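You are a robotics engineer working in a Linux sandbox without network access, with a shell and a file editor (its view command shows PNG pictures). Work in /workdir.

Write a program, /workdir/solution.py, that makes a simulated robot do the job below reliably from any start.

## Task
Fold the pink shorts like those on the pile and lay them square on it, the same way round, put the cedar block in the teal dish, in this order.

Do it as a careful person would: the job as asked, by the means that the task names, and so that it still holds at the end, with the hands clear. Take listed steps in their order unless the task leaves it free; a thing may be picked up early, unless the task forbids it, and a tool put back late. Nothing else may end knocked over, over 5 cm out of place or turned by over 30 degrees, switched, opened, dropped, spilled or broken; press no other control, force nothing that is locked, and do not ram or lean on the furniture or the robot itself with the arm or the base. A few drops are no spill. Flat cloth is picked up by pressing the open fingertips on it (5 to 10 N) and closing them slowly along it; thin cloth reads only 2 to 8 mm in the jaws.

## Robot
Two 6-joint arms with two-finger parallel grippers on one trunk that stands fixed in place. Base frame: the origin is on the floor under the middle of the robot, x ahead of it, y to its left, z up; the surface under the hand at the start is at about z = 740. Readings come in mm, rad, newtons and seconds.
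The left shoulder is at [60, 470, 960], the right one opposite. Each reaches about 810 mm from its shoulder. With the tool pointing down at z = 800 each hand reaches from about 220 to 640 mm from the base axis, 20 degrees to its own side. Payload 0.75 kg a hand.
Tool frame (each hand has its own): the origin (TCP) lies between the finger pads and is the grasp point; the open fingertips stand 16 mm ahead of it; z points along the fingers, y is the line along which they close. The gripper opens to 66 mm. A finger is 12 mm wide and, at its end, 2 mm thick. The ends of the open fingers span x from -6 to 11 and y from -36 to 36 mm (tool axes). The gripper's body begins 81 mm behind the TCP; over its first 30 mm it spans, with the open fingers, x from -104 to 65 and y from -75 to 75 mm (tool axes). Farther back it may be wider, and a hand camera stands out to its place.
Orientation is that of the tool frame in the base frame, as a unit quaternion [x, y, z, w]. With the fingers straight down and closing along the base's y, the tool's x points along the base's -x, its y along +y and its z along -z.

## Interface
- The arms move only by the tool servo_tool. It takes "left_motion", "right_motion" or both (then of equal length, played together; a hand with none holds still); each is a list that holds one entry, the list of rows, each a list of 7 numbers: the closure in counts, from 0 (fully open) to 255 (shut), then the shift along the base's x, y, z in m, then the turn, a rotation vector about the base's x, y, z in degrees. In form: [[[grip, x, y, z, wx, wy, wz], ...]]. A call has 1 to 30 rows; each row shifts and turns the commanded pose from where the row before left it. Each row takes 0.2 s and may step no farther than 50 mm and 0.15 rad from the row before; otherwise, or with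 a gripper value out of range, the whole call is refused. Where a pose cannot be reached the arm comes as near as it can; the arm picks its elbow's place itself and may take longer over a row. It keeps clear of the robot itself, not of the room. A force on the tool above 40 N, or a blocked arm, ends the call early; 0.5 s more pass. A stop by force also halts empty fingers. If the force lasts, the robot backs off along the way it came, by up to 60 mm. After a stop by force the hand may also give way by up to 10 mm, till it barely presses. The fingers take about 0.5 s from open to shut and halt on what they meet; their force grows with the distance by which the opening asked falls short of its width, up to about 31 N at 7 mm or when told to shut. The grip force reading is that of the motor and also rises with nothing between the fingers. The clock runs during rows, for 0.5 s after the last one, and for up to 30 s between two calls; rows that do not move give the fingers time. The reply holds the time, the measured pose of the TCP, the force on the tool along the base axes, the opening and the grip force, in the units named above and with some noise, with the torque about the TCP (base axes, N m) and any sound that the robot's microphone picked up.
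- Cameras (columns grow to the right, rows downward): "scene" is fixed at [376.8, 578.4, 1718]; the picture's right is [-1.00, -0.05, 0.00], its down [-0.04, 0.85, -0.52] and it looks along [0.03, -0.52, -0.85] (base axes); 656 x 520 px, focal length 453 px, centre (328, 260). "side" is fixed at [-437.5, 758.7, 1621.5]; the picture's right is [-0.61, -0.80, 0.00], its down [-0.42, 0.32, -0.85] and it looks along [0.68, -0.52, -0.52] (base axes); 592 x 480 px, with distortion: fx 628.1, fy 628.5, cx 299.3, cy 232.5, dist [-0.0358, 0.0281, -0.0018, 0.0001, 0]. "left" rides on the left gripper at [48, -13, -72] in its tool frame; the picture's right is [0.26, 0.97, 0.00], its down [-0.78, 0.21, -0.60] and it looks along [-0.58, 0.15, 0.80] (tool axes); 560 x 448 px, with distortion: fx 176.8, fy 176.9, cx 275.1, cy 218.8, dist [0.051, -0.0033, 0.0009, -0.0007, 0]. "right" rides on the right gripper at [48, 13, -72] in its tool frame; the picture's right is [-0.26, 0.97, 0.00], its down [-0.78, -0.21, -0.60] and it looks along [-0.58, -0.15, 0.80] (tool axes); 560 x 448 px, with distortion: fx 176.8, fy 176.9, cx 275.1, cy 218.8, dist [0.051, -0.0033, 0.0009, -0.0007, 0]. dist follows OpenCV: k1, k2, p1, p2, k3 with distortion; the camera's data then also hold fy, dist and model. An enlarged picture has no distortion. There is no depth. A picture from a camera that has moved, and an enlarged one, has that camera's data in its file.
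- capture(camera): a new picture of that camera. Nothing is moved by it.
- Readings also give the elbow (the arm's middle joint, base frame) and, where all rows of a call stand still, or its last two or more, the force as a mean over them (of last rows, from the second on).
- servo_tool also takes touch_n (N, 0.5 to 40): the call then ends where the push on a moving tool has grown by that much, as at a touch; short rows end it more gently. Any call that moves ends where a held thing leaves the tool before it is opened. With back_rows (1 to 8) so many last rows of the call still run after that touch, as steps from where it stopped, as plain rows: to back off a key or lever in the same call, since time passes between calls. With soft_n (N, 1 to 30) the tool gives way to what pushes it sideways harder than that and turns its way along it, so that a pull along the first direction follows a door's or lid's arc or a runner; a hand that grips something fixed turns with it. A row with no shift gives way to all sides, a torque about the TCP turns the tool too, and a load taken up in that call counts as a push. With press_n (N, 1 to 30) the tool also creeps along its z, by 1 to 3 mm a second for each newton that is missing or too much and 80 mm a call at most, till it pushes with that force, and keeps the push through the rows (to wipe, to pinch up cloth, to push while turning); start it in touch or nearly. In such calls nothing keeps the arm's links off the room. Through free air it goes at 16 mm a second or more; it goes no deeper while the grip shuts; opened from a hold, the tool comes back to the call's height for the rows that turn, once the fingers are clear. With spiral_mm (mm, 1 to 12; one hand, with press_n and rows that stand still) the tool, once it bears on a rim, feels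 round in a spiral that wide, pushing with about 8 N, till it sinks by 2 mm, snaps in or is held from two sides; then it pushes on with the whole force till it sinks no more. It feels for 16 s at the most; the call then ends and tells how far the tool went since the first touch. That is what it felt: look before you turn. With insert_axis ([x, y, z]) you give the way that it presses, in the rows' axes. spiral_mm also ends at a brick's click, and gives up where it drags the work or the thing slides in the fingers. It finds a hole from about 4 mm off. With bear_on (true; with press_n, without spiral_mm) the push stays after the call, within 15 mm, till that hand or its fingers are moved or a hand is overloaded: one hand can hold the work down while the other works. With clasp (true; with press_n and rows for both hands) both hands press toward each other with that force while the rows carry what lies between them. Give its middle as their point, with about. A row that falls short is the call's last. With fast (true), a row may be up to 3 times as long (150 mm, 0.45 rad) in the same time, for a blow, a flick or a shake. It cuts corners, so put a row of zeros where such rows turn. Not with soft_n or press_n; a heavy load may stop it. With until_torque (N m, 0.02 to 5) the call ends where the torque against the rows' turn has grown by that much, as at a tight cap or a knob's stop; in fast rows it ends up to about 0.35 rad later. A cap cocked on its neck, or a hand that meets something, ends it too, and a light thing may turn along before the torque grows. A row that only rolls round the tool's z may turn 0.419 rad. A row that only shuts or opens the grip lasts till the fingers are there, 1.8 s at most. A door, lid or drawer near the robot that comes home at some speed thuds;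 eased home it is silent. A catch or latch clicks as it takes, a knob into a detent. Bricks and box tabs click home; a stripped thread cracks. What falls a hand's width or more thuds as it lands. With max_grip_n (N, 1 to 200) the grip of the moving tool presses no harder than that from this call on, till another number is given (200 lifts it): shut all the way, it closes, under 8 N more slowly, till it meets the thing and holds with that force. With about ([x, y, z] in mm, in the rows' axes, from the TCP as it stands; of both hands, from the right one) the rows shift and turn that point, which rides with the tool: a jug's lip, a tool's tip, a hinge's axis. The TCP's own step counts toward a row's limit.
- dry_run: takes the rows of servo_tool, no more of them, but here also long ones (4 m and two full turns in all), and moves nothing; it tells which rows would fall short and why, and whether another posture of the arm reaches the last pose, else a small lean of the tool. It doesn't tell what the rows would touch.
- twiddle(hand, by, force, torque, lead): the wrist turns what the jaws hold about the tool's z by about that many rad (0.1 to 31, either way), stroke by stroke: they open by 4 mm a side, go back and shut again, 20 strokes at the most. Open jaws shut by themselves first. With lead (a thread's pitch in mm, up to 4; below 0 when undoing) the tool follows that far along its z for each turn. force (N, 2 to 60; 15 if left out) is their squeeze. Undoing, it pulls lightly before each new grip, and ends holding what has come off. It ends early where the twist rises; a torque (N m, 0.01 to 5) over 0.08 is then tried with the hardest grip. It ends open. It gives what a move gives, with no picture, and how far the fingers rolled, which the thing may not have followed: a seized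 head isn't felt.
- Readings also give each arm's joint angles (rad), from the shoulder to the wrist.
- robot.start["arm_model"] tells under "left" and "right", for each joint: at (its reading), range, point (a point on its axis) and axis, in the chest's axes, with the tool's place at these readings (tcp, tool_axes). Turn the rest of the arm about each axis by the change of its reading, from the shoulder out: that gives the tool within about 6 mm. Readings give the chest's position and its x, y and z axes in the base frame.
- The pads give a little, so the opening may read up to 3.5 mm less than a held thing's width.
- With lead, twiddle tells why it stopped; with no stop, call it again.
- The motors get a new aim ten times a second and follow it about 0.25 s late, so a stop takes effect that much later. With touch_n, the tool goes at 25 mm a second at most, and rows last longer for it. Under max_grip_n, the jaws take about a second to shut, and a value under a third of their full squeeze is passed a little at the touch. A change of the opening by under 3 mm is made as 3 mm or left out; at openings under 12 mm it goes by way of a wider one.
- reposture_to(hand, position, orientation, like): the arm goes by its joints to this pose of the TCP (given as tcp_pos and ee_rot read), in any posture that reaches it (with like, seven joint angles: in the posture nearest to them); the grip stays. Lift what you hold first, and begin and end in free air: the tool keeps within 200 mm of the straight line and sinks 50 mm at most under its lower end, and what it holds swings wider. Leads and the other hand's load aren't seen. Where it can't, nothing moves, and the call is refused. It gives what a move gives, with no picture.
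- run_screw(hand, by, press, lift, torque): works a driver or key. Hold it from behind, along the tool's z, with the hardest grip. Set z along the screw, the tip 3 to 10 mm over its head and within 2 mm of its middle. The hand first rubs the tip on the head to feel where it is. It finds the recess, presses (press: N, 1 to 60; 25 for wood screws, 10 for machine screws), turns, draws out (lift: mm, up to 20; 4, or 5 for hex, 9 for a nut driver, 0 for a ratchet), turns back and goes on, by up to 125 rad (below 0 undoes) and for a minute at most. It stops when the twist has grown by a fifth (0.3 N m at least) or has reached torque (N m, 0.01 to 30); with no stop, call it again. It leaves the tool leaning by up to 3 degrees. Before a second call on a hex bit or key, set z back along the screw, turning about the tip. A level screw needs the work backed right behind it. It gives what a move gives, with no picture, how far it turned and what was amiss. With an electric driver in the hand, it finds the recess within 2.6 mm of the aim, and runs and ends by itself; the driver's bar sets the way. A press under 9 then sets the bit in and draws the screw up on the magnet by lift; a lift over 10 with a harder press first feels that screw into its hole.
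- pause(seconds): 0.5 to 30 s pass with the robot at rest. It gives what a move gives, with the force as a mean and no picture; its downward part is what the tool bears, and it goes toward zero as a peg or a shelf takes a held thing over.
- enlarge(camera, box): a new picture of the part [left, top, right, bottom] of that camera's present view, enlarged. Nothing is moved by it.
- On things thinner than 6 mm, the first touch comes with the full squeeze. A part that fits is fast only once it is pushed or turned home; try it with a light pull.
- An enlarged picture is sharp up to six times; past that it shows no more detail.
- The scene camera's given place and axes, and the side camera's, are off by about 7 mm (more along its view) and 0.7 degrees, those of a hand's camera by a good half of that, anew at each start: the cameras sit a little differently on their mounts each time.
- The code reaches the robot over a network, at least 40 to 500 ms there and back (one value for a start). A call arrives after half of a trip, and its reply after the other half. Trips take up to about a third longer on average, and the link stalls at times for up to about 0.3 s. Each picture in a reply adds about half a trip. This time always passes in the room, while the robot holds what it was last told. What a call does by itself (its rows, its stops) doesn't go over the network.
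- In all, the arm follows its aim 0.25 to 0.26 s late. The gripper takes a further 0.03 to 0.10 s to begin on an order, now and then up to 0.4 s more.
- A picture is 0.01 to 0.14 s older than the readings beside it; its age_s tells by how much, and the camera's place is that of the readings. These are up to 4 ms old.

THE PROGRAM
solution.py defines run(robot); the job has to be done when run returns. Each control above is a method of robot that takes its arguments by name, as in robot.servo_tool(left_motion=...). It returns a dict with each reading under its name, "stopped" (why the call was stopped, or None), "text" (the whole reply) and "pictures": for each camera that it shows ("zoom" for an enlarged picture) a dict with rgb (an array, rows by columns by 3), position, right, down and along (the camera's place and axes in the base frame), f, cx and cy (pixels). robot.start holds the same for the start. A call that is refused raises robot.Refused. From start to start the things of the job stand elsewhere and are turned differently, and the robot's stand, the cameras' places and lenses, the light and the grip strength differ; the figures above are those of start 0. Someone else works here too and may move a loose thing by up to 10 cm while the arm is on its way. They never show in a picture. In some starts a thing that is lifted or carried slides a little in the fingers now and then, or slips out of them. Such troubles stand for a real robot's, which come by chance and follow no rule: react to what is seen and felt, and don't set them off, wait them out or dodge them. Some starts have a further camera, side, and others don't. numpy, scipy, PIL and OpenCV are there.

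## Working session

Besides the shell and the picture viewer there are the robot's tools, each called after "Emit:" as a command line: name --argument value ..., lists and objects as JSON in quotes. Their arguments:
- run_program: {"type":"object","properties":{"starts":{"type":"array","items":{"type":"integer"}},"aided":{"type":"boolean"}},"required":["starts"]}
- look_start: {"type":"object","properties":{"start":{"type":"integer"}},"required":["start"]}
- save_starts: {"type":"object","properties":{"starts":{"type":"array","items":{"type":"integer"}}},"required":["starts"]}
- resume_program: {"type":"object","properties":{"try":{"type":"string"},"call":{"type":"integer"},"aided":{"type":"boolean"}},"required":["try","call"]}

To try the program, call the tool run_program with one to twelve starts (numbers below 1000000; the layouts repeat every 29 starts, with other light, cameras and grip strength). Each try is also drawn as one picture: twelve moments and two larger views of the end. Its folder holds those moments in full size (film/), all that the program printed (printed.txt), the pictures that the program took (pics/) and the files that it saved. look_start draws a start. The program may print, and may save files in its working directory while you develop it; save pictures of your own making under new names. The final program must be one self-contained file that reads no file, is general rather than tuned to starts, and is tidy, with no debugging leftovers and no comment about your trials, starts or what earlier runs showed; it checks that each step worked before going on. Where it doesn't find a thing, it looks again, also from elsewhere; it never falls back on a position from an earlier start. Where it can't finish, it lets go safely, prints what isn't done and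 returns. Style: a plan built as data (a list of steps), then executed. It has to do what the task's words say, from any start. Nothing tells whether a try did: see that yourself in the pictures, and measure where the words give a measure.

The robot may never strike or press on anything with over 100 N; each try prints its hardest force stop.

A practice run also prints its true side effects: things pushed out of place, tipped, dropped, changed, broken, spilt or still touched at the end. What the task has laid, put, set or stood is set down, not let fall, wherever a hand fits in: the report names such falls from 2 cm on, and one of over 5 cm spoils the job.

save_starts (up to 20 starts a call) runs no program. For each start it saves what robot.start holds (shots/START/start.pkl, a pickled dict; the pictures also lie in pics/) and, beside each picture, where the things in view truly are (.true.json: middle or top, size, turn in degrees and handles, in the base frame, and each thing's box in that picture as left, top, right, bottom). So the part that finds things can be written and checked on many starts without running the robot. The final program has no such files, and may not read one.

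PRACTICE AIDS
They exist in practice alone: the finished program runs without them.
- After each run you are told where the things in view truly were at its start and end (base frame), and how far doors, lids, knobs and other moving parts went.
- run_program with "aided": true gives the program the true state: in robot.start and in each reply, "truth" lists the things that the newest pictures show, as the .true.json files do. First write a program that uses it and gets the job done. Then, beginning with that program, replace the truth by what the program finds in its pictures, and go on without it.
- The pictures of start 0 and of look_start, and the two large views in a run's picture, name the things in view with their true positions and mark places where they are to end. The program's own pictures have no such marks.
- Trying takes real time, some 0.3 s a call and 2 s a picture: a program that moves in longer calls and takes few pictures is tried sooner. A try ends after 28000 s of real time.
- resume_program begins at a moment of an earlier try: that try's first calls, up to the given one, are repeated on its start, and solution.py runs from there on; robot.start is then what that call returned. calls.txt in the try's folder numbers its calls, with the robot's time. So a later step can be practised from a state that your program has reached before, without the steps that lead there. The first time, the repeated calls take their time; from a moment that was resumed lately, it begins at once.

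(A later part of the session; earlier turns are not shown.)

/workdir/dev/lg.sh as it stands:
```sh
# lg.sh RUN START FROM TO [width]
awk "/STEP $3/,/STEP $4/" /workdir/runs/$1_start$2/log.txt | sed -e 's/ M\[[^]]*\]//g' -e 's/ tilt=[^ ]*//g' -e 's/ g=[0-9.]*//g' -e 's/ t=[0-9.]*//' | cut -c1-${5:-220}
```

View /workdir/dev/v.png

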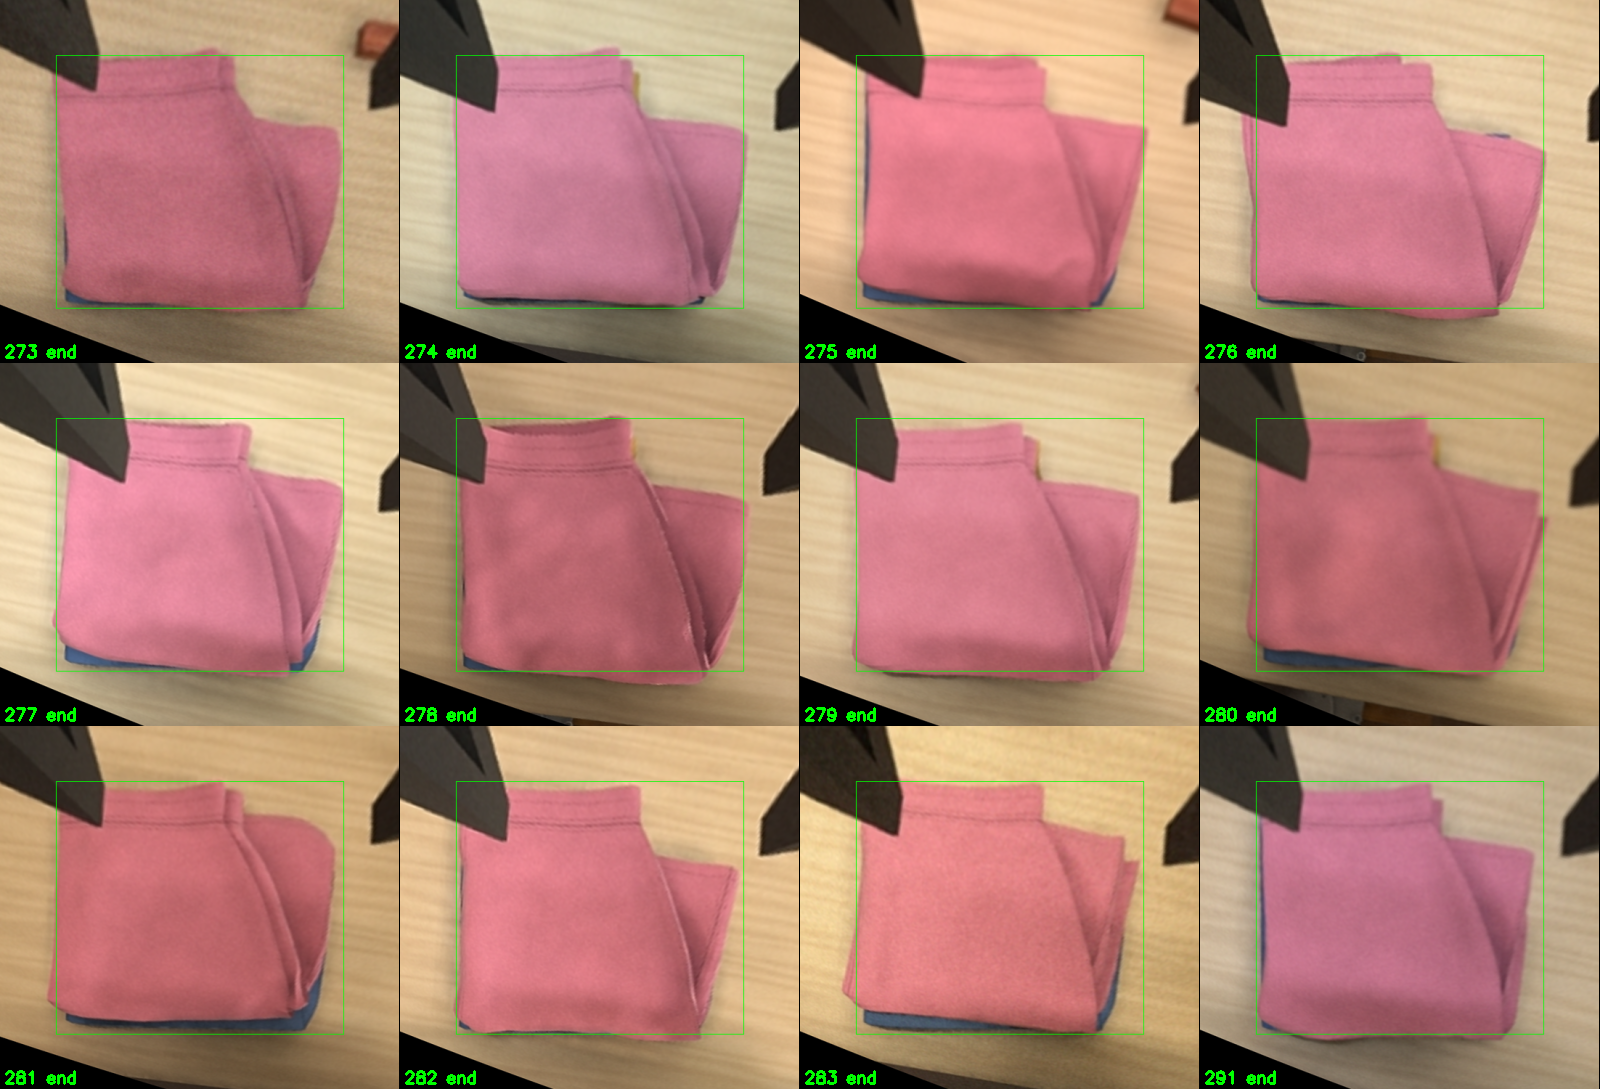

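```bash
cd /workdir; bash dev/lg.sh 043 281 take_middle halve 220 | head -120
```

```text
STEP take_middle W=131
27 see_middle:704 l[536,146,891] e[-4,4,-1] F[-8,7,2] w=66.1 a[0.1,0.8,-0.2] r[261,8,870] e[2,-4,-2] F[-8,-18,-2] w=66.1 a[-0.9,-0.7,0.0] 
 FIND JOINED [669.4,85.8,5.1,37.8,9.7,1.6,-11.1]  0.88 0.62 l[-0.4,-0.2,0.0,0.8,-0.9,0.5]off[8,21,-12] r[0.0,-0.1,0.2,-3.4,0.6,4.6]off[-3,-8,8]
 slit 74.6 -8.0
32 press:482 l[619,83,757] e[-3,4,-5] F[-11,11,6] w=66.1 a[0.3,0.6,-0.6] r[255,38,758] e[1,-1,3] F[1,2,4] w=66.1 a[-0.5,-0.6,-0.1] 
33 press:486 l[628,77,748] e[4,1,11] F[-10,10,14] w=65.9 a[-0.6,-0.9,-0.3] r[255,39,739] e[1,-1,8] F[-4,-12,12] w=65.7 a[0.0,-0.7,0.0] 
34 press:491 l[628,77,748] e[4,1,13] F[-9,10,13] w=65.9 a[-0.7,-1.0,-0.4] r[255,41,739] e[2,1,13] F[-3,-10,18] w=66.1 a[0.4,-0.9,-0.0] 
 SNAP pressed 36 [[199,-219,742],[144,294,743],[638,286,745],[676,-106,749]] [664,88,743] 756.0
37 pinch:505 l[628,74,748] e[3,-2,13] F[-4,5,10] w=5.8 a[-0.7,-1.0,-0.9] r[257,44,739] e[3,4,13] F[5,11,14] w=4.1 a[1.2,-1.0,-0.3] 
 SNAP shut 39 [[193,-192,753],[156,289,755],[646,253,749],[674,-90,750]] [658,81,763] 773.0
40 take_middle:727 l[622,78,748] e[-7,-5,-35] F[14,-15,-6] w=5.8 a[0.4,0.8,-1.6] r[261,36,779] e[-13,-7,-115] F[9,22,-6] w=4.1 a[-6.4,-0.9,0.5] !! right hand out of reach, approached as far as the arm can: row 4 (row 4: 
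 n: retreat [118  11];
 SNAP test 45 [[193,-193,752],[151,271,756],[642,256,748],[673,-83,750]] [652,85,762] 808.0
46 spread_legs:742 l[622,79,748] e[0,1,14] F[9,-8,0] w=5.8 a[0.3,0.2,-0.4] !! left hand out of reach, approached as far as the arm can: row 1 (row 1: the arm would meet the other arm; short by 6.0 mm and 0.0 rad)
47 spread_legs:742 l[622,79,748] e[0,0,14] F[11,-12,0] w=5.8 a[0.3,0.1,-0.5] !! left hand out of reach, approached as far as the arm can: row 1 (row 1: the arm would meet the other arm; short by 13.0 mm and 0.0 rad)
48 spread_legs:743 l[626,84,748] e[4,5,1] F[9,-8,1] w=65.5 a[-0.1,0.1,0.1] 
49 spread_legs:744 l[344,419,1027] e[4,-1,7] F[9,-4,2] w=66.1 a[-0.3,-0.0,0.2] 
50 spread_legs:746 r[259,-3,742] e[-1,7,0] F[5,14,3] w=4.1 a[1.9,-0.2,0.3] 
51 spread_legs:747 r[260,-5,741] e[0,4,-1] F[6,14,2] w=65.2 a[1.8,-0.2,-0.1] 
52 spread_legs:748 r[256,-14,837] e[-3,-5,-16] F[1,2,-6] w=65.5 a[-0.1,0.7,0.1] 
53 slide:659 l[256,164,865] e[1,6,13] F[-5,7,2] w=66.1 a[0.4,-0.2,-0.1] r[274,-23,839] e[-2,0,-14] F[7,15,-3] w=65.5 a[0.1,0.6,0.0] 
54 press:482 l[258,160,769] e[2,2,14] F[1,-1,4] w=66.1 a[0.0,-0.9,0.6] r[276,-22,757] e[0,1,2] F[2,1,3] w=65.5 a[1.8,-0.3,0.2] 
55 press:486 l[257,160,748] e[3,3,14] F[-1,1,4] w=66.1 a[0.2,-0.6,0.5] r[276,-21,741] e[0,2,7] F[-5,-8,17] w=66.1 a[2.1,-0.4,-0.6] 
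56 press:491 l[257,160,746] e[3,3,14] F[0,3,4] w=66.1 a[0.2,-0.6,0.6] r[276,-21,741] e[1,3,10] F[-6,-10,21] w=66.1 a[2.2,-0.5,-0.7] 
57 slide:663 l[243,287,742] e[3,1,10] F[5,-6,-7] w=66.1 a[0.2,0.2,0.4] r[277,-20,741] e[1,3,10] F[-5,-8,20] w=66.1 a[2.3,-0.5,-0.8] 
58 slide:664 l[250,290,790] e[-1,4,7] F[1,-1,-8] w=66.1 a[0.4,0.4,-0.2] r[281,-30,762] e[-5,-6,-19] F[1,2,-7] w=65.5 a[0.1,0.6,0.2] 
59 slide:659 l[266,172,861] e[0,3,9] F[-5,8,0] w=66.1 a[-0.0,0.1,0.3] r[293,-79,839] e[0,1,-13] F[7,12,-4] w=65.5 a[1.0,0.4,-0.0] 
60 press:482 l[269,170,768] e[4,1,13] F[0,-1,4] w=66.1 a[-0.1,-0.5,0.4] r[293,-80,757] e[0,-1,2] F[1,2,4] w=65.5 a[1.7,-0.3,-0.1] 
61 press:486 l[267,170,747] e[4,1,13] F[1,-1,5] w=66.1 a[-0.2,-0.4,0.4] r[294,-80,740] e[1,-2,6] F[-6,-10,16] w=66.1 a[1.7,-0.4,-0.7] 
62 press:491 l[267,170,745] e[3,2,14] F[1,0,5] w=66.1 a[-0.1,-0.4,0.3] r[294,-79,740] e[2,-1,10] F[-6,-10,22] w=66.1 a[1.7,-0.6,-1.2] 
63 slide:663 l[240,264,742] e[3,0,10] F[5,-5,-8] w=66.1 a[0.1,-0.1,-0.1] r[284,-108,742] e[3,14,11] F[5,10,14] w=64.6 a[3.6,-1.5,0.0] 
64 slide:664 l[245,267,787] e[-2,3,6] F[0,0,-8] w=66.1 a[0.5,0.6,0.1] r[287,-125,766] e[-3,-3,-14] F[0,0,-7] w=65.5 a[0.8,0.7,0.2] 
 SNAP spread 65 [[195,-244,743],[126,329,747],[615,293,745],[665,-92,750]] [645,99,747] 767.0
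66 overlook:618 l[334,209,1071] e[4,-1,11] F[-7,7,-5] w=66.1 a[-0.1,0.2,0.4] r[333,-208,1053] e[3,2,-7] F[0,-1,-5] w=65.5 a[1.1,0.6,0.8] 
 FIND SHORTS [643.2,93.2,8.3]  0.81 0.62 l[0.6,0.4,-0.3,-0.2,2.0,3.2]off[-5,5,-1] r[-0.1,-1.0,-0.1,1.9,-2.2,1.5]off[-1,-8,2]
 n: gaps [29.5 37. ];
71 slide:659 l[236,197,866] e[4,5,14] F[1,0,4] w=66.1 a[-0.1,-0.7,0.3] r[277,-128,852] e[-3,-1,0] F[-5,-8,1] w=65.5 a[1.3,-0.2,-0.4] 
72 press:482 l[234,195,769] e[2,2,13] F[0,-1,3] w=66.1 a[-0.2,-0.7,0.2] r[280,-126,759] e[0,0,3] F[1,2,4] w=65.5 a[1.7,-0.2,-0.1] 
73 press:486 l[233,194,748] e[2,3,13] F[0,0,4] w=66.1 a[0.1,-0.8,0.5] r[280,-126,741] e[2,1,6] F[-5,-7,17] w=65.9 a[1.6,-0.2,-1.0] 
74 press:491 l[233,194,744] e[2,3,13] F[0,3,4] w=66.1 a[0.1,-0.7,0.7] r[281,-126,741] e[2,1,10] F[-3,-5,22] w=66.1 a[1.7,-0.4,-1.6] 
75 press:491 l[233,194,741] e[2,3,13] F[-1,3,7] w=66.1 a[0.1,-0.7,0.6] 
76 press:491 l[233,194,741] e[2,3,15] F[-4,5,13] w=66.1 a[0.0,-0.5,0.6] 
77 slide:663 l[241,151,740] e[4,7,15] F[-4,9,15] w=66.1 a[0.2,-0.2,1.4] r[282,-77,741] e[11,-4,9] F[-5,-12,17] w=66.1 a[1.8,-0.5,-2.1] 
78 slide:664 l[247,152,777] e[0,9,1] F[0,-2,-7] w=66.1 a[1.2,0.5,0.2] r[275,-76,766] e[-6,-4,-16] F[0,0,-7] w=65.5 a[0.4,0.9,0.2] 
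79 see_middle:704 l[526,151,897] e[1,5,5] F[-8,8,2] w=66.1 a[0.0,0.7,-0.1] r[247,8,869] e[2,-1,-3] F[-7,-16,-1] w=65.5 a[1.4,-0.2,-0.4] 
 FIND JOINED [654.8,91.1,4.6,44.8,13.2,6.5,-17.0]  0.83 0.56 l[0.5,0.1,-0.2,0.6,1.2,0.2]off[6,21,-13] r[0.0,0.0,-0.0,-2.7,-0.6,3.8]off[-2,-8,8]
 slit 36.8 -31.0
84 press:482 l[605,90,766] e[-2,6,6] F[-12,12,4] w=66.1 a[0.2,0.4,-0.4] r[246,29,753] e[6,0,-2] F[2,0,3] w=65.5 a[1.8,-0.4,-0.4] 
85 press:486 l[611,85,747] e[2,5,11] F[-12,11,8] w=66.1 a[0.0,-0.1,-0.1] r[243,29,740] e[7,0,8] F[2,2,17] w=66.1 a[1.8,-0.8,-1.4] 
86 press:491 l[613,84,747] e[4,4,15] F[-12,11,11] w=66.1 a[-0.0,-0.6,-0.3] r[243,30,740] e[7,1,13] F[-4,-13,22] w=66.1 a[2.1,-0.8,-1.8] 
 SNAP pressed 88 [[182,-198,742],[119,276,738],[611,293,747],[663,-96,750]] [650,98,745] 766.0
89 pinch:505 l[614,83,747] e[5,2,15] F[2,-1,7] w=4.9 a[-0.4,-0.9,-0.4] r[245,33,739] e[9,4,12] F[-4,-13,19] w=7.2 a[3.0,-0.7,-0.9] 
 SNAP shut 91 [[182,-187,743],[130,278,753],[621,261,750],[661,-76,754]] [647,87,764] 774.0
92 take_middle:727 l[608,91,761] e[-5,2,-22] F[14,-15,-8] w=4.7 a[0.9,1.2,-0.5] r[256,25,828] e[-4,-8,-66] F[1,3,-8] w=5.8 a[-1.7,-0.0,0.0] !! right hand out of reach, approached as far as the arm can: row 6 (row 6: the 
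 n: retreat [66 35];
 SNAP test 97 [[171,-154,742],[121,221,754],[610,266,750],[653,-67,754]] [642,95,776] 863.0
STEP halve W=639
```

```bash
cd /workdir; wc -l dev/p?.py; cat dev/p0.py; cat dev/p3.py
```

```text
    6 dev/p0.py
  113 dev/p1.py
  455 dev/p2.py
  665 dev/p3.py
    8 dev/pd.py
   35 dev/po.py
   16 dev/ps.py
   13 dev/pv.py
   12 dev/pz.py
 1323 total
"""Fold the pink shorts, lay them on the pile, then put the cedar block in the teal dish.

The shorts are folded in half along their middle line and then across. Neither hand reaches both the shorts and the
pile, so the pile is slid in front of the robot to take them; the dish is slid aside if the shorts need its room.
Both are slid back to their places afterwards.
"""
# ---------------------------------------------------------------- the job

class Failed(Exception):
    """A step that cannot be made good."""


CLOTH = TABLE + 2
NEAR_PINCH, FAR_PINCH = 62 - LENGTH, -48.0      # where the middle line is taken, in the shorts' frame
CROSS = 22 - PILE_SIZE[0]                       # where the cross line is taken
PART_STROKE, RIDGE = 36.0, 44.0                 # the first stroke there, and the length of cloth that the pinch gathers
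HANG = 17 - CROSS - RIDGE                       # how far the shorts hang down from the cross line
LET_GO = 42 - PILE_SIZE[0] / 2                  # where on the pile the hands end, as the fold reaches past them
STANDOFF = np.array([12.0, 28.0])               # how far short of that they first stop
# The hands' way onto the pile: how far ahead of its end, how high, and how far pitched.
LAYING = [(201, HANG + 55, 45), (226, HANG + 20, 45), (221, HANG - 20, 45), (113, HANG / 2, 36), (20, 34, 15), (0, 22, 10)]
# Where the laid shorts are measured: the side of the pile, the stretch along it, the height of the cloth's
# silhouette as seen from within and from without, and the weight of that measure.
EDGES = [(90, (-10, 70), (20, 3), 1.0), (90, (-135, -30), (20, 3), 1.0), (-90, (-70, 90), (14, 2), 1.4),
         (0, (60, 150), (18, 12), 1.0), (0, (-40, 50), (22, 14), 1.0)]
OUTWARD = np.arange(-60, 80)                    # how far beyond a side of the pile is looked
TRUNK = 173.0                                   # the front of the robot
LONGEST_PUSH, PILE_GYRATION = 190.0, 150.0
DISH_CLEAR = 350.0                              # how far to the left the dish leaves room for the shorts
RELAY = (410.0, 0.0)                            # where the block passes from the right hand to the left one
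HOME = {LEFT: (np.array([340.0, 420.0, 1020.0]), attitude(), OPEN),
        RIGHT: (np.array([340.0, -420.0, 1020.0]), attitude(), OPEN)}
OUT_OF_VIEW = {LEFT: (np.array([215.0, 600.0, 910.0]), attitude(), OPEN),
               RIGHT: (np.array([215.0, -680.0, 910.0]), attitude(), OPEN)}


def inward(tip, yaw):
    """The upright attitude, leaning away from the robot's trunk as far as it takes to clear it."""
    return attitude(yaw, -np.clip((300 - tip[0]) / 3.5, 0, 18))


class Job:
    """Each step returns whether it has worked."""

    def __init__(self, robot):
        self.arms = Arms(robot)
        self.eyes = Eyes(robot, self.arms)
        self.viewpoint = np.array([330.0, 210.0, 1060.0])
        self.shorts = self.work_place = self.line = self.spots = self.span = self.drawn_in = None
        self.fold_edge = self.holds = self.target = self.short = self.offset = None
        self.least_hold, self.tolerances, self.misses = 4.2, [9.0, 12.0, np.inf], 0
        self.pile = self.pile_home = self.dish = self.dish_home = self.held_at = None
        self.pile_shape, self.push_level = PILE, TABLE + 6

    def overlook(self):
        self.arms.move({LEFT: (self.viewpoint, attitude(), OPEN), RIGHT: (self.viewpoint * [1, -1, 1], attitude(), OPEN)})

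    def change_viewpoint(self):
        self.viewpoint = self.viewpoint + [25, 0, -20]

    def survey(self):
        self.overlook()
        self.shorts = self.eyes.calibrate(SHORTS)
        if self.shorts is None:
            return False
        self.dish = self.dish_home = self.look_for(DISH, LEFT, here=True)
        self.work_place = Frame(0.75 * Frame(*self.shorts[:3]).at(NEAR_PINCH, 0)[0] + 49, 44, 6)
        return True

    # ---- sliding the dish

    def slide_dish(self, y):
        """Bear on the floor of the dish and slide it sideways to y, unless it is there already."""
        arms = self.arms
        if abs(self.dish[1] - y) > 20:
            tool = attitude(*self.pointing(LEFT, np.array([self.dish[0], min(self.dish[1], y)])))
            dish = self.hover(LEFT, DISH, self.dish, tool)
            if dish is not None and arms.press({LEFT: (at_height(dish, TABLE + 4), tool, 30.0)}, depth=8):
                arms.move(arms.shifted([LEFT], [0, y - dish[1] + np.sign(y - dish[1]) * 6, 0]), step=15)
            arms.move(arms.lifted([LEFT], 90 * UP))
            self.dish = self.look_for(DISH, LEFT, self.dish)
        return abs(self.dish[1] - y) <= 20

    def clear_dish(self):
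        return self.slide_dish(max(self.dish[1], DISH_CLEAR))

    def return_dish(self):
        return self.dish is None or self.dish_home[1] > DISH_CLEAR - 20 or self.slide_dish(self.dish_home[1])

    # ---- folding the shorts in half

    def slide(self, frames, u, aparts):
        """Bear on both halves of the flat shorts, u along them, and lead the hands from frame to frame."""
        arms = self.arms
        way = [{hand: (frame.at(u, v, CLOTH), inward(frame.at(u, abs(v)), frame.yaw))
                for hand, v in ((LEFT, left), (RIGHT, -right))} for frame, (left, right) in zip(frames, aparts)]
        arms.move({hand: (tip + 110 * UP, tool, OPEN) for hand, (tip, tool) in way[0].items()})
        slid = arms.press(way[0], depth=9)
        if slid:
            extra = {hand: arms.aim(hand)[0] - way[0][hand][0] for hand in HANDS}
            slid = arms.move({hand: (tip + extra[hand], tool) for hand, (tip, tool) in way[1].items()}, step=14)
        arms.move(arms.shifted(HANDS, [10, 0, 50]))
        return slid

    def see_flat(self):
        self.overlook()
        self.shorts = self.eyes.sight(SHORTS, HANDS, least=0.35)
        if self.shorts is None:
            raise Failed("the flat shorts are not to be seen")
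        shorts = Frame(*self.shorts[:3])
        return Frame(*shorts.at(NEAR_PINCH, 0)[:2], shorts.yaw)

    def centre_shorts(self):
        """Slide the shorts to where both hands reach their middle line."""
        shorts, goal = Frame(*self.shorts[:3]), self.work_place
        self.slide([Frame(*shorts.at(NEAR_PINCH, 0)[:2], shorts.yaw), goal], 180, [(180, 180), (184, 184)])
        now = self.see_flat()
        return abs(now.x - goal.x) < 35 and abs(now.y - goal.y) < 32 and abs(now.yaw - goal.yaw) < 8

    def join_legs(self):
        """Slide the legs inward till their inner edges meet."""
        shorts = Frame(*self.shorts[:3])
        near = Frame(*shorts.at(NEAR_PINCH, 0)[:2], shorts.yaw)
        gaps = np.array([side * pink_extent(self.eyes.pictures, near, np.arange(-10, 11, 5), side * np.arange(130, -20, -1.5), TABLE + 4)
                         for side in (1, -1)])
        note("n:", f"gaps {gaps};")
        return self.slide([near, near], 26, [gaps + 128, (110, 110)])

    @staticmethod
    def middle_spots(near, far):
        """The hands on the middle line, their fingers closing across it."""
        line = Frame(near[0], near[1], heading(far - near))
        near_tool = within_reach(RIGHT, near, inward(near, line.yaw), line.v, line.u, limits=(8, 3))
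        far_tool = within_reach(LEFT, far - 12 * UP, attitude(line.yaw), line.v, UP, ratio=1.7, limits=(46, 18))
        return {RIGHT: (near, near_tool), LEFT: (far, far_tool)}

    def see_middle(self):
        """Look from close by; returns the pose of the shorts and two places: on the slit between the legs, and on the seam."""
        shorts = Frame(*self.shorts[:3])
        spots = self.middle_spots(shorts.at(NEAR_PINCH, 0, CLOTH), shorts.at(FAR_PINCH, 0, CLOTH))
        for views_left, aside in ((1, [15, -25, 130]), (0, [35, 10, 150])):
            self.arms.move({LEFT: (spots[LEFT][0] + [-70, 60, 150], spots[LEFT][1]),
                            RIGHT: (spots[RIGHT][0] + aside, spots[RIGHT][1])})
            pose = self.eyes.sight(JOINED, HANDS, least=0.35)
            if pose is None:
                continue
            seam = JOINED.place(pose, [(u, 0, 2) for u in np.arange(FAR_PINCH, -150, -3)])
            far = seam[np.argmax(np.linalg.norm((seam - SHOULDER[LEFT])[:, :2], axis=1) < 702)]
            near = JOINED.place(pose, (NEAR_PINCH, 0, 2))
            line = Frame(near[0], near[1], heading(far - near))
            slit = find_slit(self.eyes.pictures[1], line)
            if slit is not None or not views_left:
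                return pose, line.at(max(0, 228 - near[0]), slit or 0.0, CLOTH), far
        raise Failed("the shorts are not to be seen with their legs together")

    def take_middle(self):
        """Pinch the middle line at both ends, and raise the near end to see that both legs come with it."""
        arms = self.arms
        pose, near, far = self.see_middle()
        self.line = line = Frame(near[0], near[1], heading(far - near))
        self.spots = self.middle_spots(near - 3 * line.v, far - 3 * line.v)
        if not arms.pinch(self.spots, depth=12):
            raise Failed("the middle line of the shorts is out of reach")
        self.span = np.linalg.norm(arms.tip(LEFT) - arms.tip(RIGHT)) + 2
        arms.move(self.carry(at_height(near + [20, 0, 0], 895), at_height(far, 785)), step=25)
        picture = self.eyes.look([RIGHT])[0]
        picture.error = self.eyes.pictures[1].error
        self.drawn_in = np.array([side * (line.local(JOINED.place(pose, (NEAR_PINCH, side * 311, 0)))[1] - pink_extent(
            [picture], line, np.arange(-35, 6, 5), side * np.arange(90, 370, 2), TABLE + 6)) for side in (1, -1)])
        note("n:", f"retreat {self.drawn_in.round().astype(int)};")
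        note("snap", "test")
        return self.drawn_in.min() >= np.clip(0.42 * self.drawn_in.max(), 26, 42) and arms.holding(HANDS)

    def spread_legs(self):
        """Lay down what was pinched, stroke each leg that came up smooth from its inner edge, and slide the legs apart."""
        arms, line = self.arms, self.line
        drawn_in = np.clip(self.drawn_in, 0, 110)
        aside = (drawn_in[1] - drawn_in[0]) / 2
        (near, near_tool), (far, far_tool) = self.spots[RIGHT], self.spots[LEFT]
        arms.move({LEFT: (far - 8 * UP, far_tool)}, step=25)
        arms.grip([LEFT], OPEN)
        arms.move(arms.lifted([LEFT], 100 * UP), {LEFT: HOME[LEFT]})
        near = near + aside * line.v
        arms.move({RIGHT: (near, within_reach(RIGHT, near, near_tool, line.u, line.v))}, step=25)
        arms.grip([RIGHT], OPEN)
        arms.move(arms.lifted([RIGHT], 110 * UP))
        for side, slack in zip((1, -1), drawn_in):
            if slack > 30:
                self.slide([line, line], 15, [(outer, 18 - side * aside)[::side] for outer in (225 - slack, 245)])
        self.slide([line, self.work_place], 26, [(125, 125), 170 + np.maximum([-aside, aside], 0)])
        note("snap", "spread")
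        self.see_flat()

    def carry(self, near, far, left_roll=0.0, right_roll=0.0, left_pitch=0.0):
        """The waypoint that holds the middle line taut from near toward far."""
        near, far = np.array(near, float), np.array(far, float)
        far = near + self.span * (far - near) / np.linalg.norm(far - near)
        now = Frame(0, 0, heading(far - near))
        turns = {LEFT: turn(-left_roll, now.u) * turn(left_pitch, now.v), RIGHT: turn(-right_roll, now.u)}
        return {hand: (tip, within_reach(hand, tip, turns[hand] * turn(now.yaw - self.line.yaw) * self.spots[hand][1], now.u, now.v))
                for hand, tip in ((LEFT, far), (RIGHT, near))}

    def halve(self):
        """Lift till the halves hang together, lay them down sideways and stroke the pinched ridge flat."""
        arms, carry = self.arms, self.carry
        near, far = (self.spots[hand][0] for hand in (RIGHT, LEFT))
        start = np.array([(255, -200, 1003), (565, -85, 940)], float)
        end = np.array([(255, 178, TABLE + 14), (620, 205, TABLE + 14)], float)
        arms.move(carry(at_height(near + [20, 0, 0], 920), at_height(far, 880)),
                  carry(at_height(near + [25, 0, 0], 1045), at_height(far, 975), 22),
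                  carry(*(start + [0, 0, 35]), 45, 20), step=35)
        note("snap", "hang")
        if not arms.holding(HANDS):
            raise Failed("the shorts slipped from the fingers")
        way = [carry(*(start + share * (end - start)), *turns) for share, *turns in
               ((0, 45, 20, 0), (0.3, 38, 20, 11), (0.6, 28, 15, 20), (0.85, 22, 0, 22), (1, 20, 0, 22))]
        if not arms.move(*way, step=44):
            arms.move(way[-1], step=30)
        if max(arms.tip(hand)[2] for hand in HANDS) > TABLE + 60:
            raise Failed("the halved shorts cannot be laid down")
        arms.grip(HANDS, 22.0)
        arms.move(carry(*(end + [[0, 45, 2], [0, 32, 6]]), 20, 0, 22), step=20)
        arms.move(arms.lifted(HANDS, [0, -15, 110]))
        return True

    def see_halved(self):
        """Find the halved shorts: with the fixed cameras, as their raised edges mislead the near ones of the hands."""
        self.arms.travel(HOME)
        self.arms.travel(OUT_OF_VIEW)
        self.shorts = self.eyes.sight(HALVED, [], least=0.4)
        self.arms.travel(HOME)
        if self.shorts is None:
            self.overlook()
            self.shorts = self.eyes.sight(HALVED, HANDS)
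        return self.shorts is not None

    # ---- sliding the pile

    def see_pile(self, near):
        """Look down on the pile; once the shorts lie on it, they show where it is."""
        for aside in ([-10, 0], [50, 60], [20, -80]):
            self.arms.move({RIGHT: (np.array([*np.add([near.x, near.y], aside), 1080.0]), attitude(), OPEN)})
            pose = self.eyes.sight(self.pile_shape, [RIGHT], least=0.4)
            if pose is not None:
                self.pile = Frame(*pose)
                return
        raise Failed("the pile is not to be seen")

    def push(self, end, contact, outward):
        """Push the pile to the frame end with the shut fingers, low on the place contact of the side that faces outward."""
        arms, pile = self.arms, self.pile
        normal = turn(outward).apply([1.0, 0.0, 0.0])[:2]

        def point(share, clear, height):
            frame = Frame(*(np.array([pile.x, pile.y, pile.yaw]) * (1 - share) + np.array([end.x, end.y, end.yaw]) * share))
            tip = frame.at(*(contact + clear * normal), height)
            tool = attitude(frame.yaw + abs(outward), 12 if outward < 0 else -12)
            tool = turn(np.clip((300 - tip[0]) / 3.5, 0, 18), frame.v) * tool
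            return {RIGHT: (tip, within_reach(RIGHT, tip, tool, frame.v, frame.u), 0.0)}

        level = self.push_level
        height = level + (6 if outward > 0 else -3)
        going = arms.move(point(0, 46, height + 150), point(0, 42, height + 20), point(0, 28, height), step=40)
        for share, clear in ((0, 18), (1 / 3, -5), (2 / 3, -5), (1, -5)):
< truncated lines 275-416 >
...111), (-2, -15))[1][:, OUTWARD > -35].cumsum(1)
        ends = OUTWARD[OUTWARD > -35][blue.argmax(1)][blue.max(1) > 12] + 4
        if len(ends) >= 8 and np.median(ends) > 11:
            dragged = 0.85 * np.median(ends)
            note("n:", f"dragged {dragged:.0f};")
            self.pile = Frame(*self.pile.at(-dragged, 0)[:2], self.pile.yaw)
            self.pile_home = Frame(*self.pile_home.at(-dragged / 2, 0)[:2], self.pile_home.yaw)

    def see_offset(self):
        """The shift along u and v and the turn (rad) by which the held shorts lie off the pile.

        Their near edge is hidden, but the hands that hold it tell where it is.
        """
        scene = self.eyes.look(())[0]
        rows = [(1, 0, -v, way + 2) for v, way in zip(self.holds, self.way_left(self.pile))] + [(0, 0.5, 0, 0)]
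        for side, stretch, heights, weight in EDGES:
            strips, seen = self.scan_side(scene, "pink", side, stretch, heights)
            ends = seen.cumsum(1).argmax(1)
            in_sight = np.mean([(strip[end + 6:end + 36] < 0).any() for strip, end in zip(seen, ends)])
            best = np.argsort(ends)[-2]
            if in_sight > 0.6 or OUTWARD[ends[best]] > 0:
                rows.append(weight * np.array([*turn(side).apply([1, 0, 0])[:2], -strips[best], OUTWARD[ends[best]] + 4]))
        rows = np.array(rows)
        note("n:", f"off {rows[:, 3].round().astype(int) - 4}")
        return np.linalg.lstsq(rows[:, :3], rows[:, 3], rcond=None)[0]

    def lay_on_pile(self):
        """Draw the hanging shorts over the pile from its far edge, and pull them on till they lie on it."""
        arms, over = self.arms, self.over_pile
        arms.move(*(over(*point) for point in LAYING[:2]), step=35)
        note("snap", "hang2")
        arms.move(*(over(*point) for point in LAYING[2:]), step=30)
        if not arms.holding(HANDS):
            raise Failed("the shorts slipped from the fingers")
        self.follow_pile()
        for pulls_left in range(7, -1, -1):
            ahead, left, angle = self.offset = self.see_offset()
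            note("n:", f"o {ahead:.0f} {left:.0f} {np.degrees(angle):.1f};")
            lacks = np.clip(np.minimum(ahead - angle * self.holds, self.way_left(self.pile) + 18), 0, 14)
            if lacks.max() < 3 or not pulls_left:
                break
            self.short = self.short - lacks
            arms.move(over(*LAYING[-1]), step=12)
        note("n:", f"pulled {-self.short.round()} left {self.way_left(self.pile).round()} aside {left:.0f};")
        note("snap", "laid2")
        self.short = self.way_left(self.target)
        return max(abs(ahead), abs(left)) + 100 * abs(angle) < self.tolerances.pop(0)

    def take_back(self):
        """Peel the shorts off the pile again, and shift the way of the hands by as much as they lay off."""
        self.arms.move(*(self.over_pile(*point) for point in LAYING[-2::-1]), step=30)
        ahead, left, angle = 0.9 * self.offset
        self.target = Frame(*self.target.at(-ahead, -left)[:2], self.target.yaw - np.degrees(angle))
        self.short = self.short + STANDOFF

    def let_go(self):
        """Open the fingers, draw them out of the fold and pat it flat."""
        arms, over = self.arms, self.over_pile
        arms.move(over(0, 22, 10), over(0, 22, 10, 0, 20))
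        back = np.clip((300 - min(arms.tip(hand)[0] for hand in HANDS)) / 3, 0, 16)     # keeps the hands off the trunk
        arms.move(over(-14, 26, 7, 12, OPEN), over(-22, 46, 2, 20, OPEN), over(-40, 70, -2 - back / 2, 20, OPEN), step=10)
        arms.move(over(-52, 52 + back / 2, -6 - back, 14, OPEN), over(-52, 15 + back / 2, -6 - back, 0, OPEN), step=20)
        arms.move({**arms.lifted([LEFT], [0, 20, 100]), **arms.lifted([RIGHT], 100 * UP)})
        return True

    def see_packet(self):
        """Trace the outline of the folded shorts: it tells how they lie, and from now on where the pile is."""
        pile = self.pile
        self.arms.travel({LEFT: HOME[LEFT], RIGHT: (np.array([pile.x - 45, pile.y + 10, 1100.0]), attitude(4, -3), OPEN)})
        note("snap", "end")
        pictures, top = self.eyes.look([RIGHT]), PILE_TOP + 14
        rays = [Frame(pile.x, pile.y, angle) for angle in range(360, 0, -6)]
        corners = pile.local([ray.at(0, pink_extent(pictures, ray, np.arange(-4, 5, 2), np.arange(70.0, 270.0), top)) for ray in rays])
        self.pile_shape = Shape("pink", raised(corners, top - TABLE), top - TABLE - 6, PILE.yaws)
        beyond = np.array([corners.max(0), -corners.min(0)]) - PILE_SIZE / 2
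        note("n:", f"beyond {beyond.round().ravel()};")
        if beyond.max() > 15 or beyond.min() < -25:
            print(f"The folded shorts seem to lie up to {np.abs(beyond).max():.0f} mm off the pile's edges.")
        return beyond.min() > -70

    # ---- the block

    def look_for(self, shape, hand, near=None, here=False):
        """Find a small thing with this hand's camera, from above where it was last seen or else from the hand's side."""
        side = np.sign(SHOULDER[hand][1])
        views = [(470, 400 * side, 1020), (430, 150 * side, 1050), (480, 560 * side, 980)]
        first = [self.arms.aim(hand)[0]] if here else [] if near is None else [(min(near[0] - 60, 520), near[1], 960)]
        for view in first + views:
            self.arms.travel({hand: reachable(hand, np.array(view, float), attitude())})
            pose = self.eyes.find(shape, self.eyes.look([hand]))
            if pose is not None:
                return pose
        raise Failed(f"the {shape.colour} thing is not to be seen")

    @staticmethod
    def block_grasp(hand, block, least_lean):
        """The fingertips' spot, yaw and lean for the best grip on the block: across its width, else along its length."""
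        turns = np.concatenate([np.arange(-32, 33, 8), 90 + np.arange(-6, 7, 6)])
        turns, leans, short = np.reshape(np.meshgrid(np.append(turns, turns + 180), np.arange(least_lean, 49, 3.0), [0, 12]), (3, -1))
        yaws = (block[2] + turns + 180) % 360 - 180
        tools = np.array([attitude(yaw, lean).as_matrix() for yaw, lean in zip(yaws, leans)])
        ahead = np.stack([np.cos(np.radians(yaws)), np.sin(np.radians(yaws)), 0 * yaws], -1)
        spots = at_height(block, TABLE + 8) + (leans / 10 - short)[:, None] * ahead
        space = np.minimum(room(hand, spots, tools), room(hand, spots + 60 * UP, tools))
        askew, lengthwise = np.abs((turns + 45) % 90 - 45), np.abs(turns % 180 - 90) < 45
        cost = np.maximum(leans, 2 * leans - 36) + 1.5 * askew + 90 * lengthwise + 3 * short + 3 * np.maximum(0, 8 - space)
        cost[(space < -14) | (np.abs(yaws - heading(block[:2] - SHOULDER[hand][:2])) > 110)] = np.inf
        best = cost.argmin()
        if np.isinf(cost[best]):
            raise Failed("the block is out of reach")
        return spots[best], yaws[best], leans[best]

    @staticmethod
    def pointing(hand, spot, least_lean=0.0):
        """The yaw and lean with which this hand reaches a spot on the table: straight out if it can, else turned inward."""
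        out, tip = heading(spot[:2] - SHOULDER[hand][:2]), at_height(spot, TABLE + 30)
        ways = [(out - np.sign(SHOULDER[hand][1]) * aside, lean) for lean in np.arange(least_lean, 49, 3) for aside in range(0, 91, 5)]
        return next((way for way in ways if room(hand, tip, attitude(*way).as_matrix()) > 14), (out, 48))

    def hover(self, hand, shape, pose, tool, height=110):
        """Bring the hand over a small thing and look again; returns where it is now, or None if it has been moved."""
        tip = at_height(pose, TABLE + height) + 60 * tool.apply(-UP) * [1, 1, 0]
        self.arms.move({hand: (tip, tool)})
        pictures = self.eyes.look([hand])
        seen = self.eyes.find(shape, pictures, near=(*pose[:2], 160))
        if seen is None or np.linalg.norm(seen[:2] - pose[:2]) > 25:
            return None
        self.eyes.correct_hands(pictures)
        return seen

    def take_block(self, hand, block, least_lean):
        """Grip the block; returns the lean of the hand if it holds it, else None."""
        arms = self.arms
        arms.grip([hand], OPEN)
        _, first_yaw, lean = self.block_grasp(hand, block, least_lean)
        block = self.hover(hand, BLOCK, block, attitude(first_yaw, lean))
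        if block is None:
            return None
        spot, yaw, lean = self.block_grasp(hand, block, least_lean)
        tool = attitude(yaw, lean)
        if abs(yaw - first_yaw) > 30 and self.hover(hand, BLOCK, block, tool) is None:
            return None
        spot = spot + tool.apply([0, (0, 3, -3)[self.misses % 3], 0])
        above = {hand: (spot + 32 * UP, tool)}
        arms.move({hand: (spot + 80 * UP, tool)}, above)
        lower = arms.settle(above)[hand][0] - (32 + 0.5 * (arms.tip(hand)[2] - above[hand][0][2])) * UP
        if arms.move({hand: (lower, tool)}, step=12) and TABLE + 15 < arms.tip(hand)[2] < TABLE + 22:
            arms.move(arms.shifted([hand], -min(arms.tip(hand)[2] - spot[2], 14) * UP), step=12)
        if arms.tip(hand)[2] < TABLE + 18:
            if arms.grip([hand], 0.0, max_grip_n=25) and arms.holding([hand], 16):
                self.held_at = arms.tip(hand)[2] - TABLE
                return lean
        self.misses += 1
        arms.grip([hand], OPEN)
        arms.move(arms.shifted([hand], 90 * UP))
        return None

    def set_block(self, hand, spot, tool):
        """Set the block down on the spot, unless it slips out on the way there."""
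        arms = self.arms
        above = {hand: (spot + (self.held_at + 35) * UP + 6 * tool.apply(UP) * [1, 1, 0], tool)}
        arrived = arms.holding([hand], 16) and (arms.move(above) or arms.holding([hand], 16) and arms.move(above, step=20))
        if not arms.holding([hand], 16):
            arms.move(arms.lifted([hand], 60 * UP))
            return
        if not arrived:
            raise Failed("the block cannot be brought to its place")
        arms.move({hand: (arms.settle(above)[hand][0] - 37 * UP, tool)}, step=12)
        opening = min(OPEN, max(54, arms.width(hand) + 16))
        if not arms.grip([hand], opening):
            arms.grip([hand], opening)
        arms.move(arms.shifted([hand], 60 * UP - 40 * tool.apply(UP)))

    def deliver_block(self):
        """The right hand brings the block to the middle of the table, the left one takes it on to the dish."""
        arms, block = self.arms, None
        for _ in range(8):
            hand = RIGHT if block is None or block[1] < -130 else LEFT
            arms.travel({other: HOME[other] for other in HANDS if other != hand})
            block = self.look_for(BLOCK, hand, block)
            if np.abs(Frame(*self.dish).local(block)).max() < 38:
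                return True
            if hand != (RIGHT if block[1] < -130 else LEFT):
                continue
            lean = self.take_block(hand, block, 15.0 if hand == RIGHT else self.pointing(LEFT, self.dish)[1])
            if lean is None:
                continue
            arms.move(arms.shifted([hand], 50 * UP))
            if hand == RIGHT:
                corner = self.pile.at(PILE_SIZE[0] / 2 + 55, PILE_SIZE[1] / 2 + 55, TABLE + 58)
                if block[1] < corner[1] and arms.holding([hand], 16):
                    tool = attitude(self.pointing(hand, corner)[0], min(lean, 24))
                    arms.move({hand: (corner, within_reach(hand, corner, tool, turn(25).apply([0, 1, 0]), UP))})
                spot, tool = at_height(RELAY, TABLE), attitude(88, lean)
            else:
                if arms.holding([hand], 16):
                    dish = self.hover(hand, DISH, self.dish, attitude(*self.pointing(hand, self.dish, min(lean, 24))), 60)
                    self.dish = self.look_for(DISH, hand, self.dish) if dish is None else dish
                spot, tool = at_height(self.dish, TABLE + 4), attitude(*self.pointing(hand, self.dish, lean))
            self.set_block(hand, spot, tool)
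            block = arms.tip(hand)
        return False

    # ---- ending

    def clear_hands(self):
        """Lower what is still held, let go of it, and take the hands away."""
        arms = self.arms
        full = [hand for hand in HANDS if arms.opening[hand] == 0 and arms.holding([hand])]
        if full:
            arms.move({hand: reachable(hand, at_height(arms.aim(hand)[0], TABLE + 12), arms.aim(hand)[1]) for hand in full}, touch_n=25)
            arms.grip(full, OPEN)
        arms.move({hand: arms.lifted([hand], max(0, 900 - arms.tip(hand)[2]) * UP)[hand] for hand in HANDS})
        arms.travel(HOME)


def attempt(job, name, step, remedies):
    """Try a step up to three times; if it can't be done, let go and tell why."""
    note("step", step.__name__)
    try:
        for tries_left in (2, 1, 0):
            if step():
                return True
            if tries_left:
                for remedy in remedies:
                    remedy()
        raise Failed("three tries did not do it")
    except (Failed, job.arms.robot.Refused) as trouble:
        print(f"Could not {name}: {trouble}.")
        note("snap", "failed")
        job.clear_hands()
        return False


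def run(robot):
    job = Job(robot)
    note("job", job)
    plan = [    # what is to be done, the step that does it and checks it, and what is done before it is tried again
        ("find the shorts and the dish", job.survey, [job.change_viewpoint]),
        ("slide the dish aside if it is in the way", job.clear_dish, []),
        ("slide the shorts within reach of both hands", job.centre_shorts, []),
        ("bring the legs together", job.join_legs, [job.see_flat]),
        ("take the shorts by their middle line", job.take_middle, [job.spread_legs, job.join_legs]),
        ("fold the shorts in half", job.halve, []),
        ("find the halved shorts", job.see_halved, [job.change_viewpoint]),
        ("slide the pile within reach of both hands", job.fetch_pile, []),
        ("find the cross line of the shorts", job.see_cross_line, []),
        ("take the shorts by their cross line", job.take_across, [job.loosen]),
        ("fold the shorts across", job.raise_across, []),
        ("lay the shorts square on the pile", job.lay_on_pile, [job.take_back]),
        ("let go of the shorts", job.let_go, []),
        ("check the folded shorts", job.see_packet, []),
        ("slide the pile back to its place", job.return_pile, []),
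        ("slide the dish back to its place", job.return_dish, []),
        ("put the block in the dish", job.deliver_block, []),
    ]
    undone, stuck = [], False
    for name, step, remedies in plan:
        puts_back = step in (job.return_pile, job.return_dish)      # these are done whatever went before
        if (stuck and not puts_back) or not attempt(job, name, step, remedies):
            undone.append(name)
            stuck = stuck or not puts_back
    note("snap", "final")
    job.clear_hands()
    if undone:
        print("Not done: " + "; ".join(undone) + ".")
```

```bash
cd /workdir; grep -l "meet the other arm" runs/03[5-9]*/printed.txt runs/04*/printed.txt; grep -h "meet the other arm" runs/03[5-9]*/printed.txt runs/04*/printed.txt | cut -c1-260 | head -40
```

```text
(no output)
```

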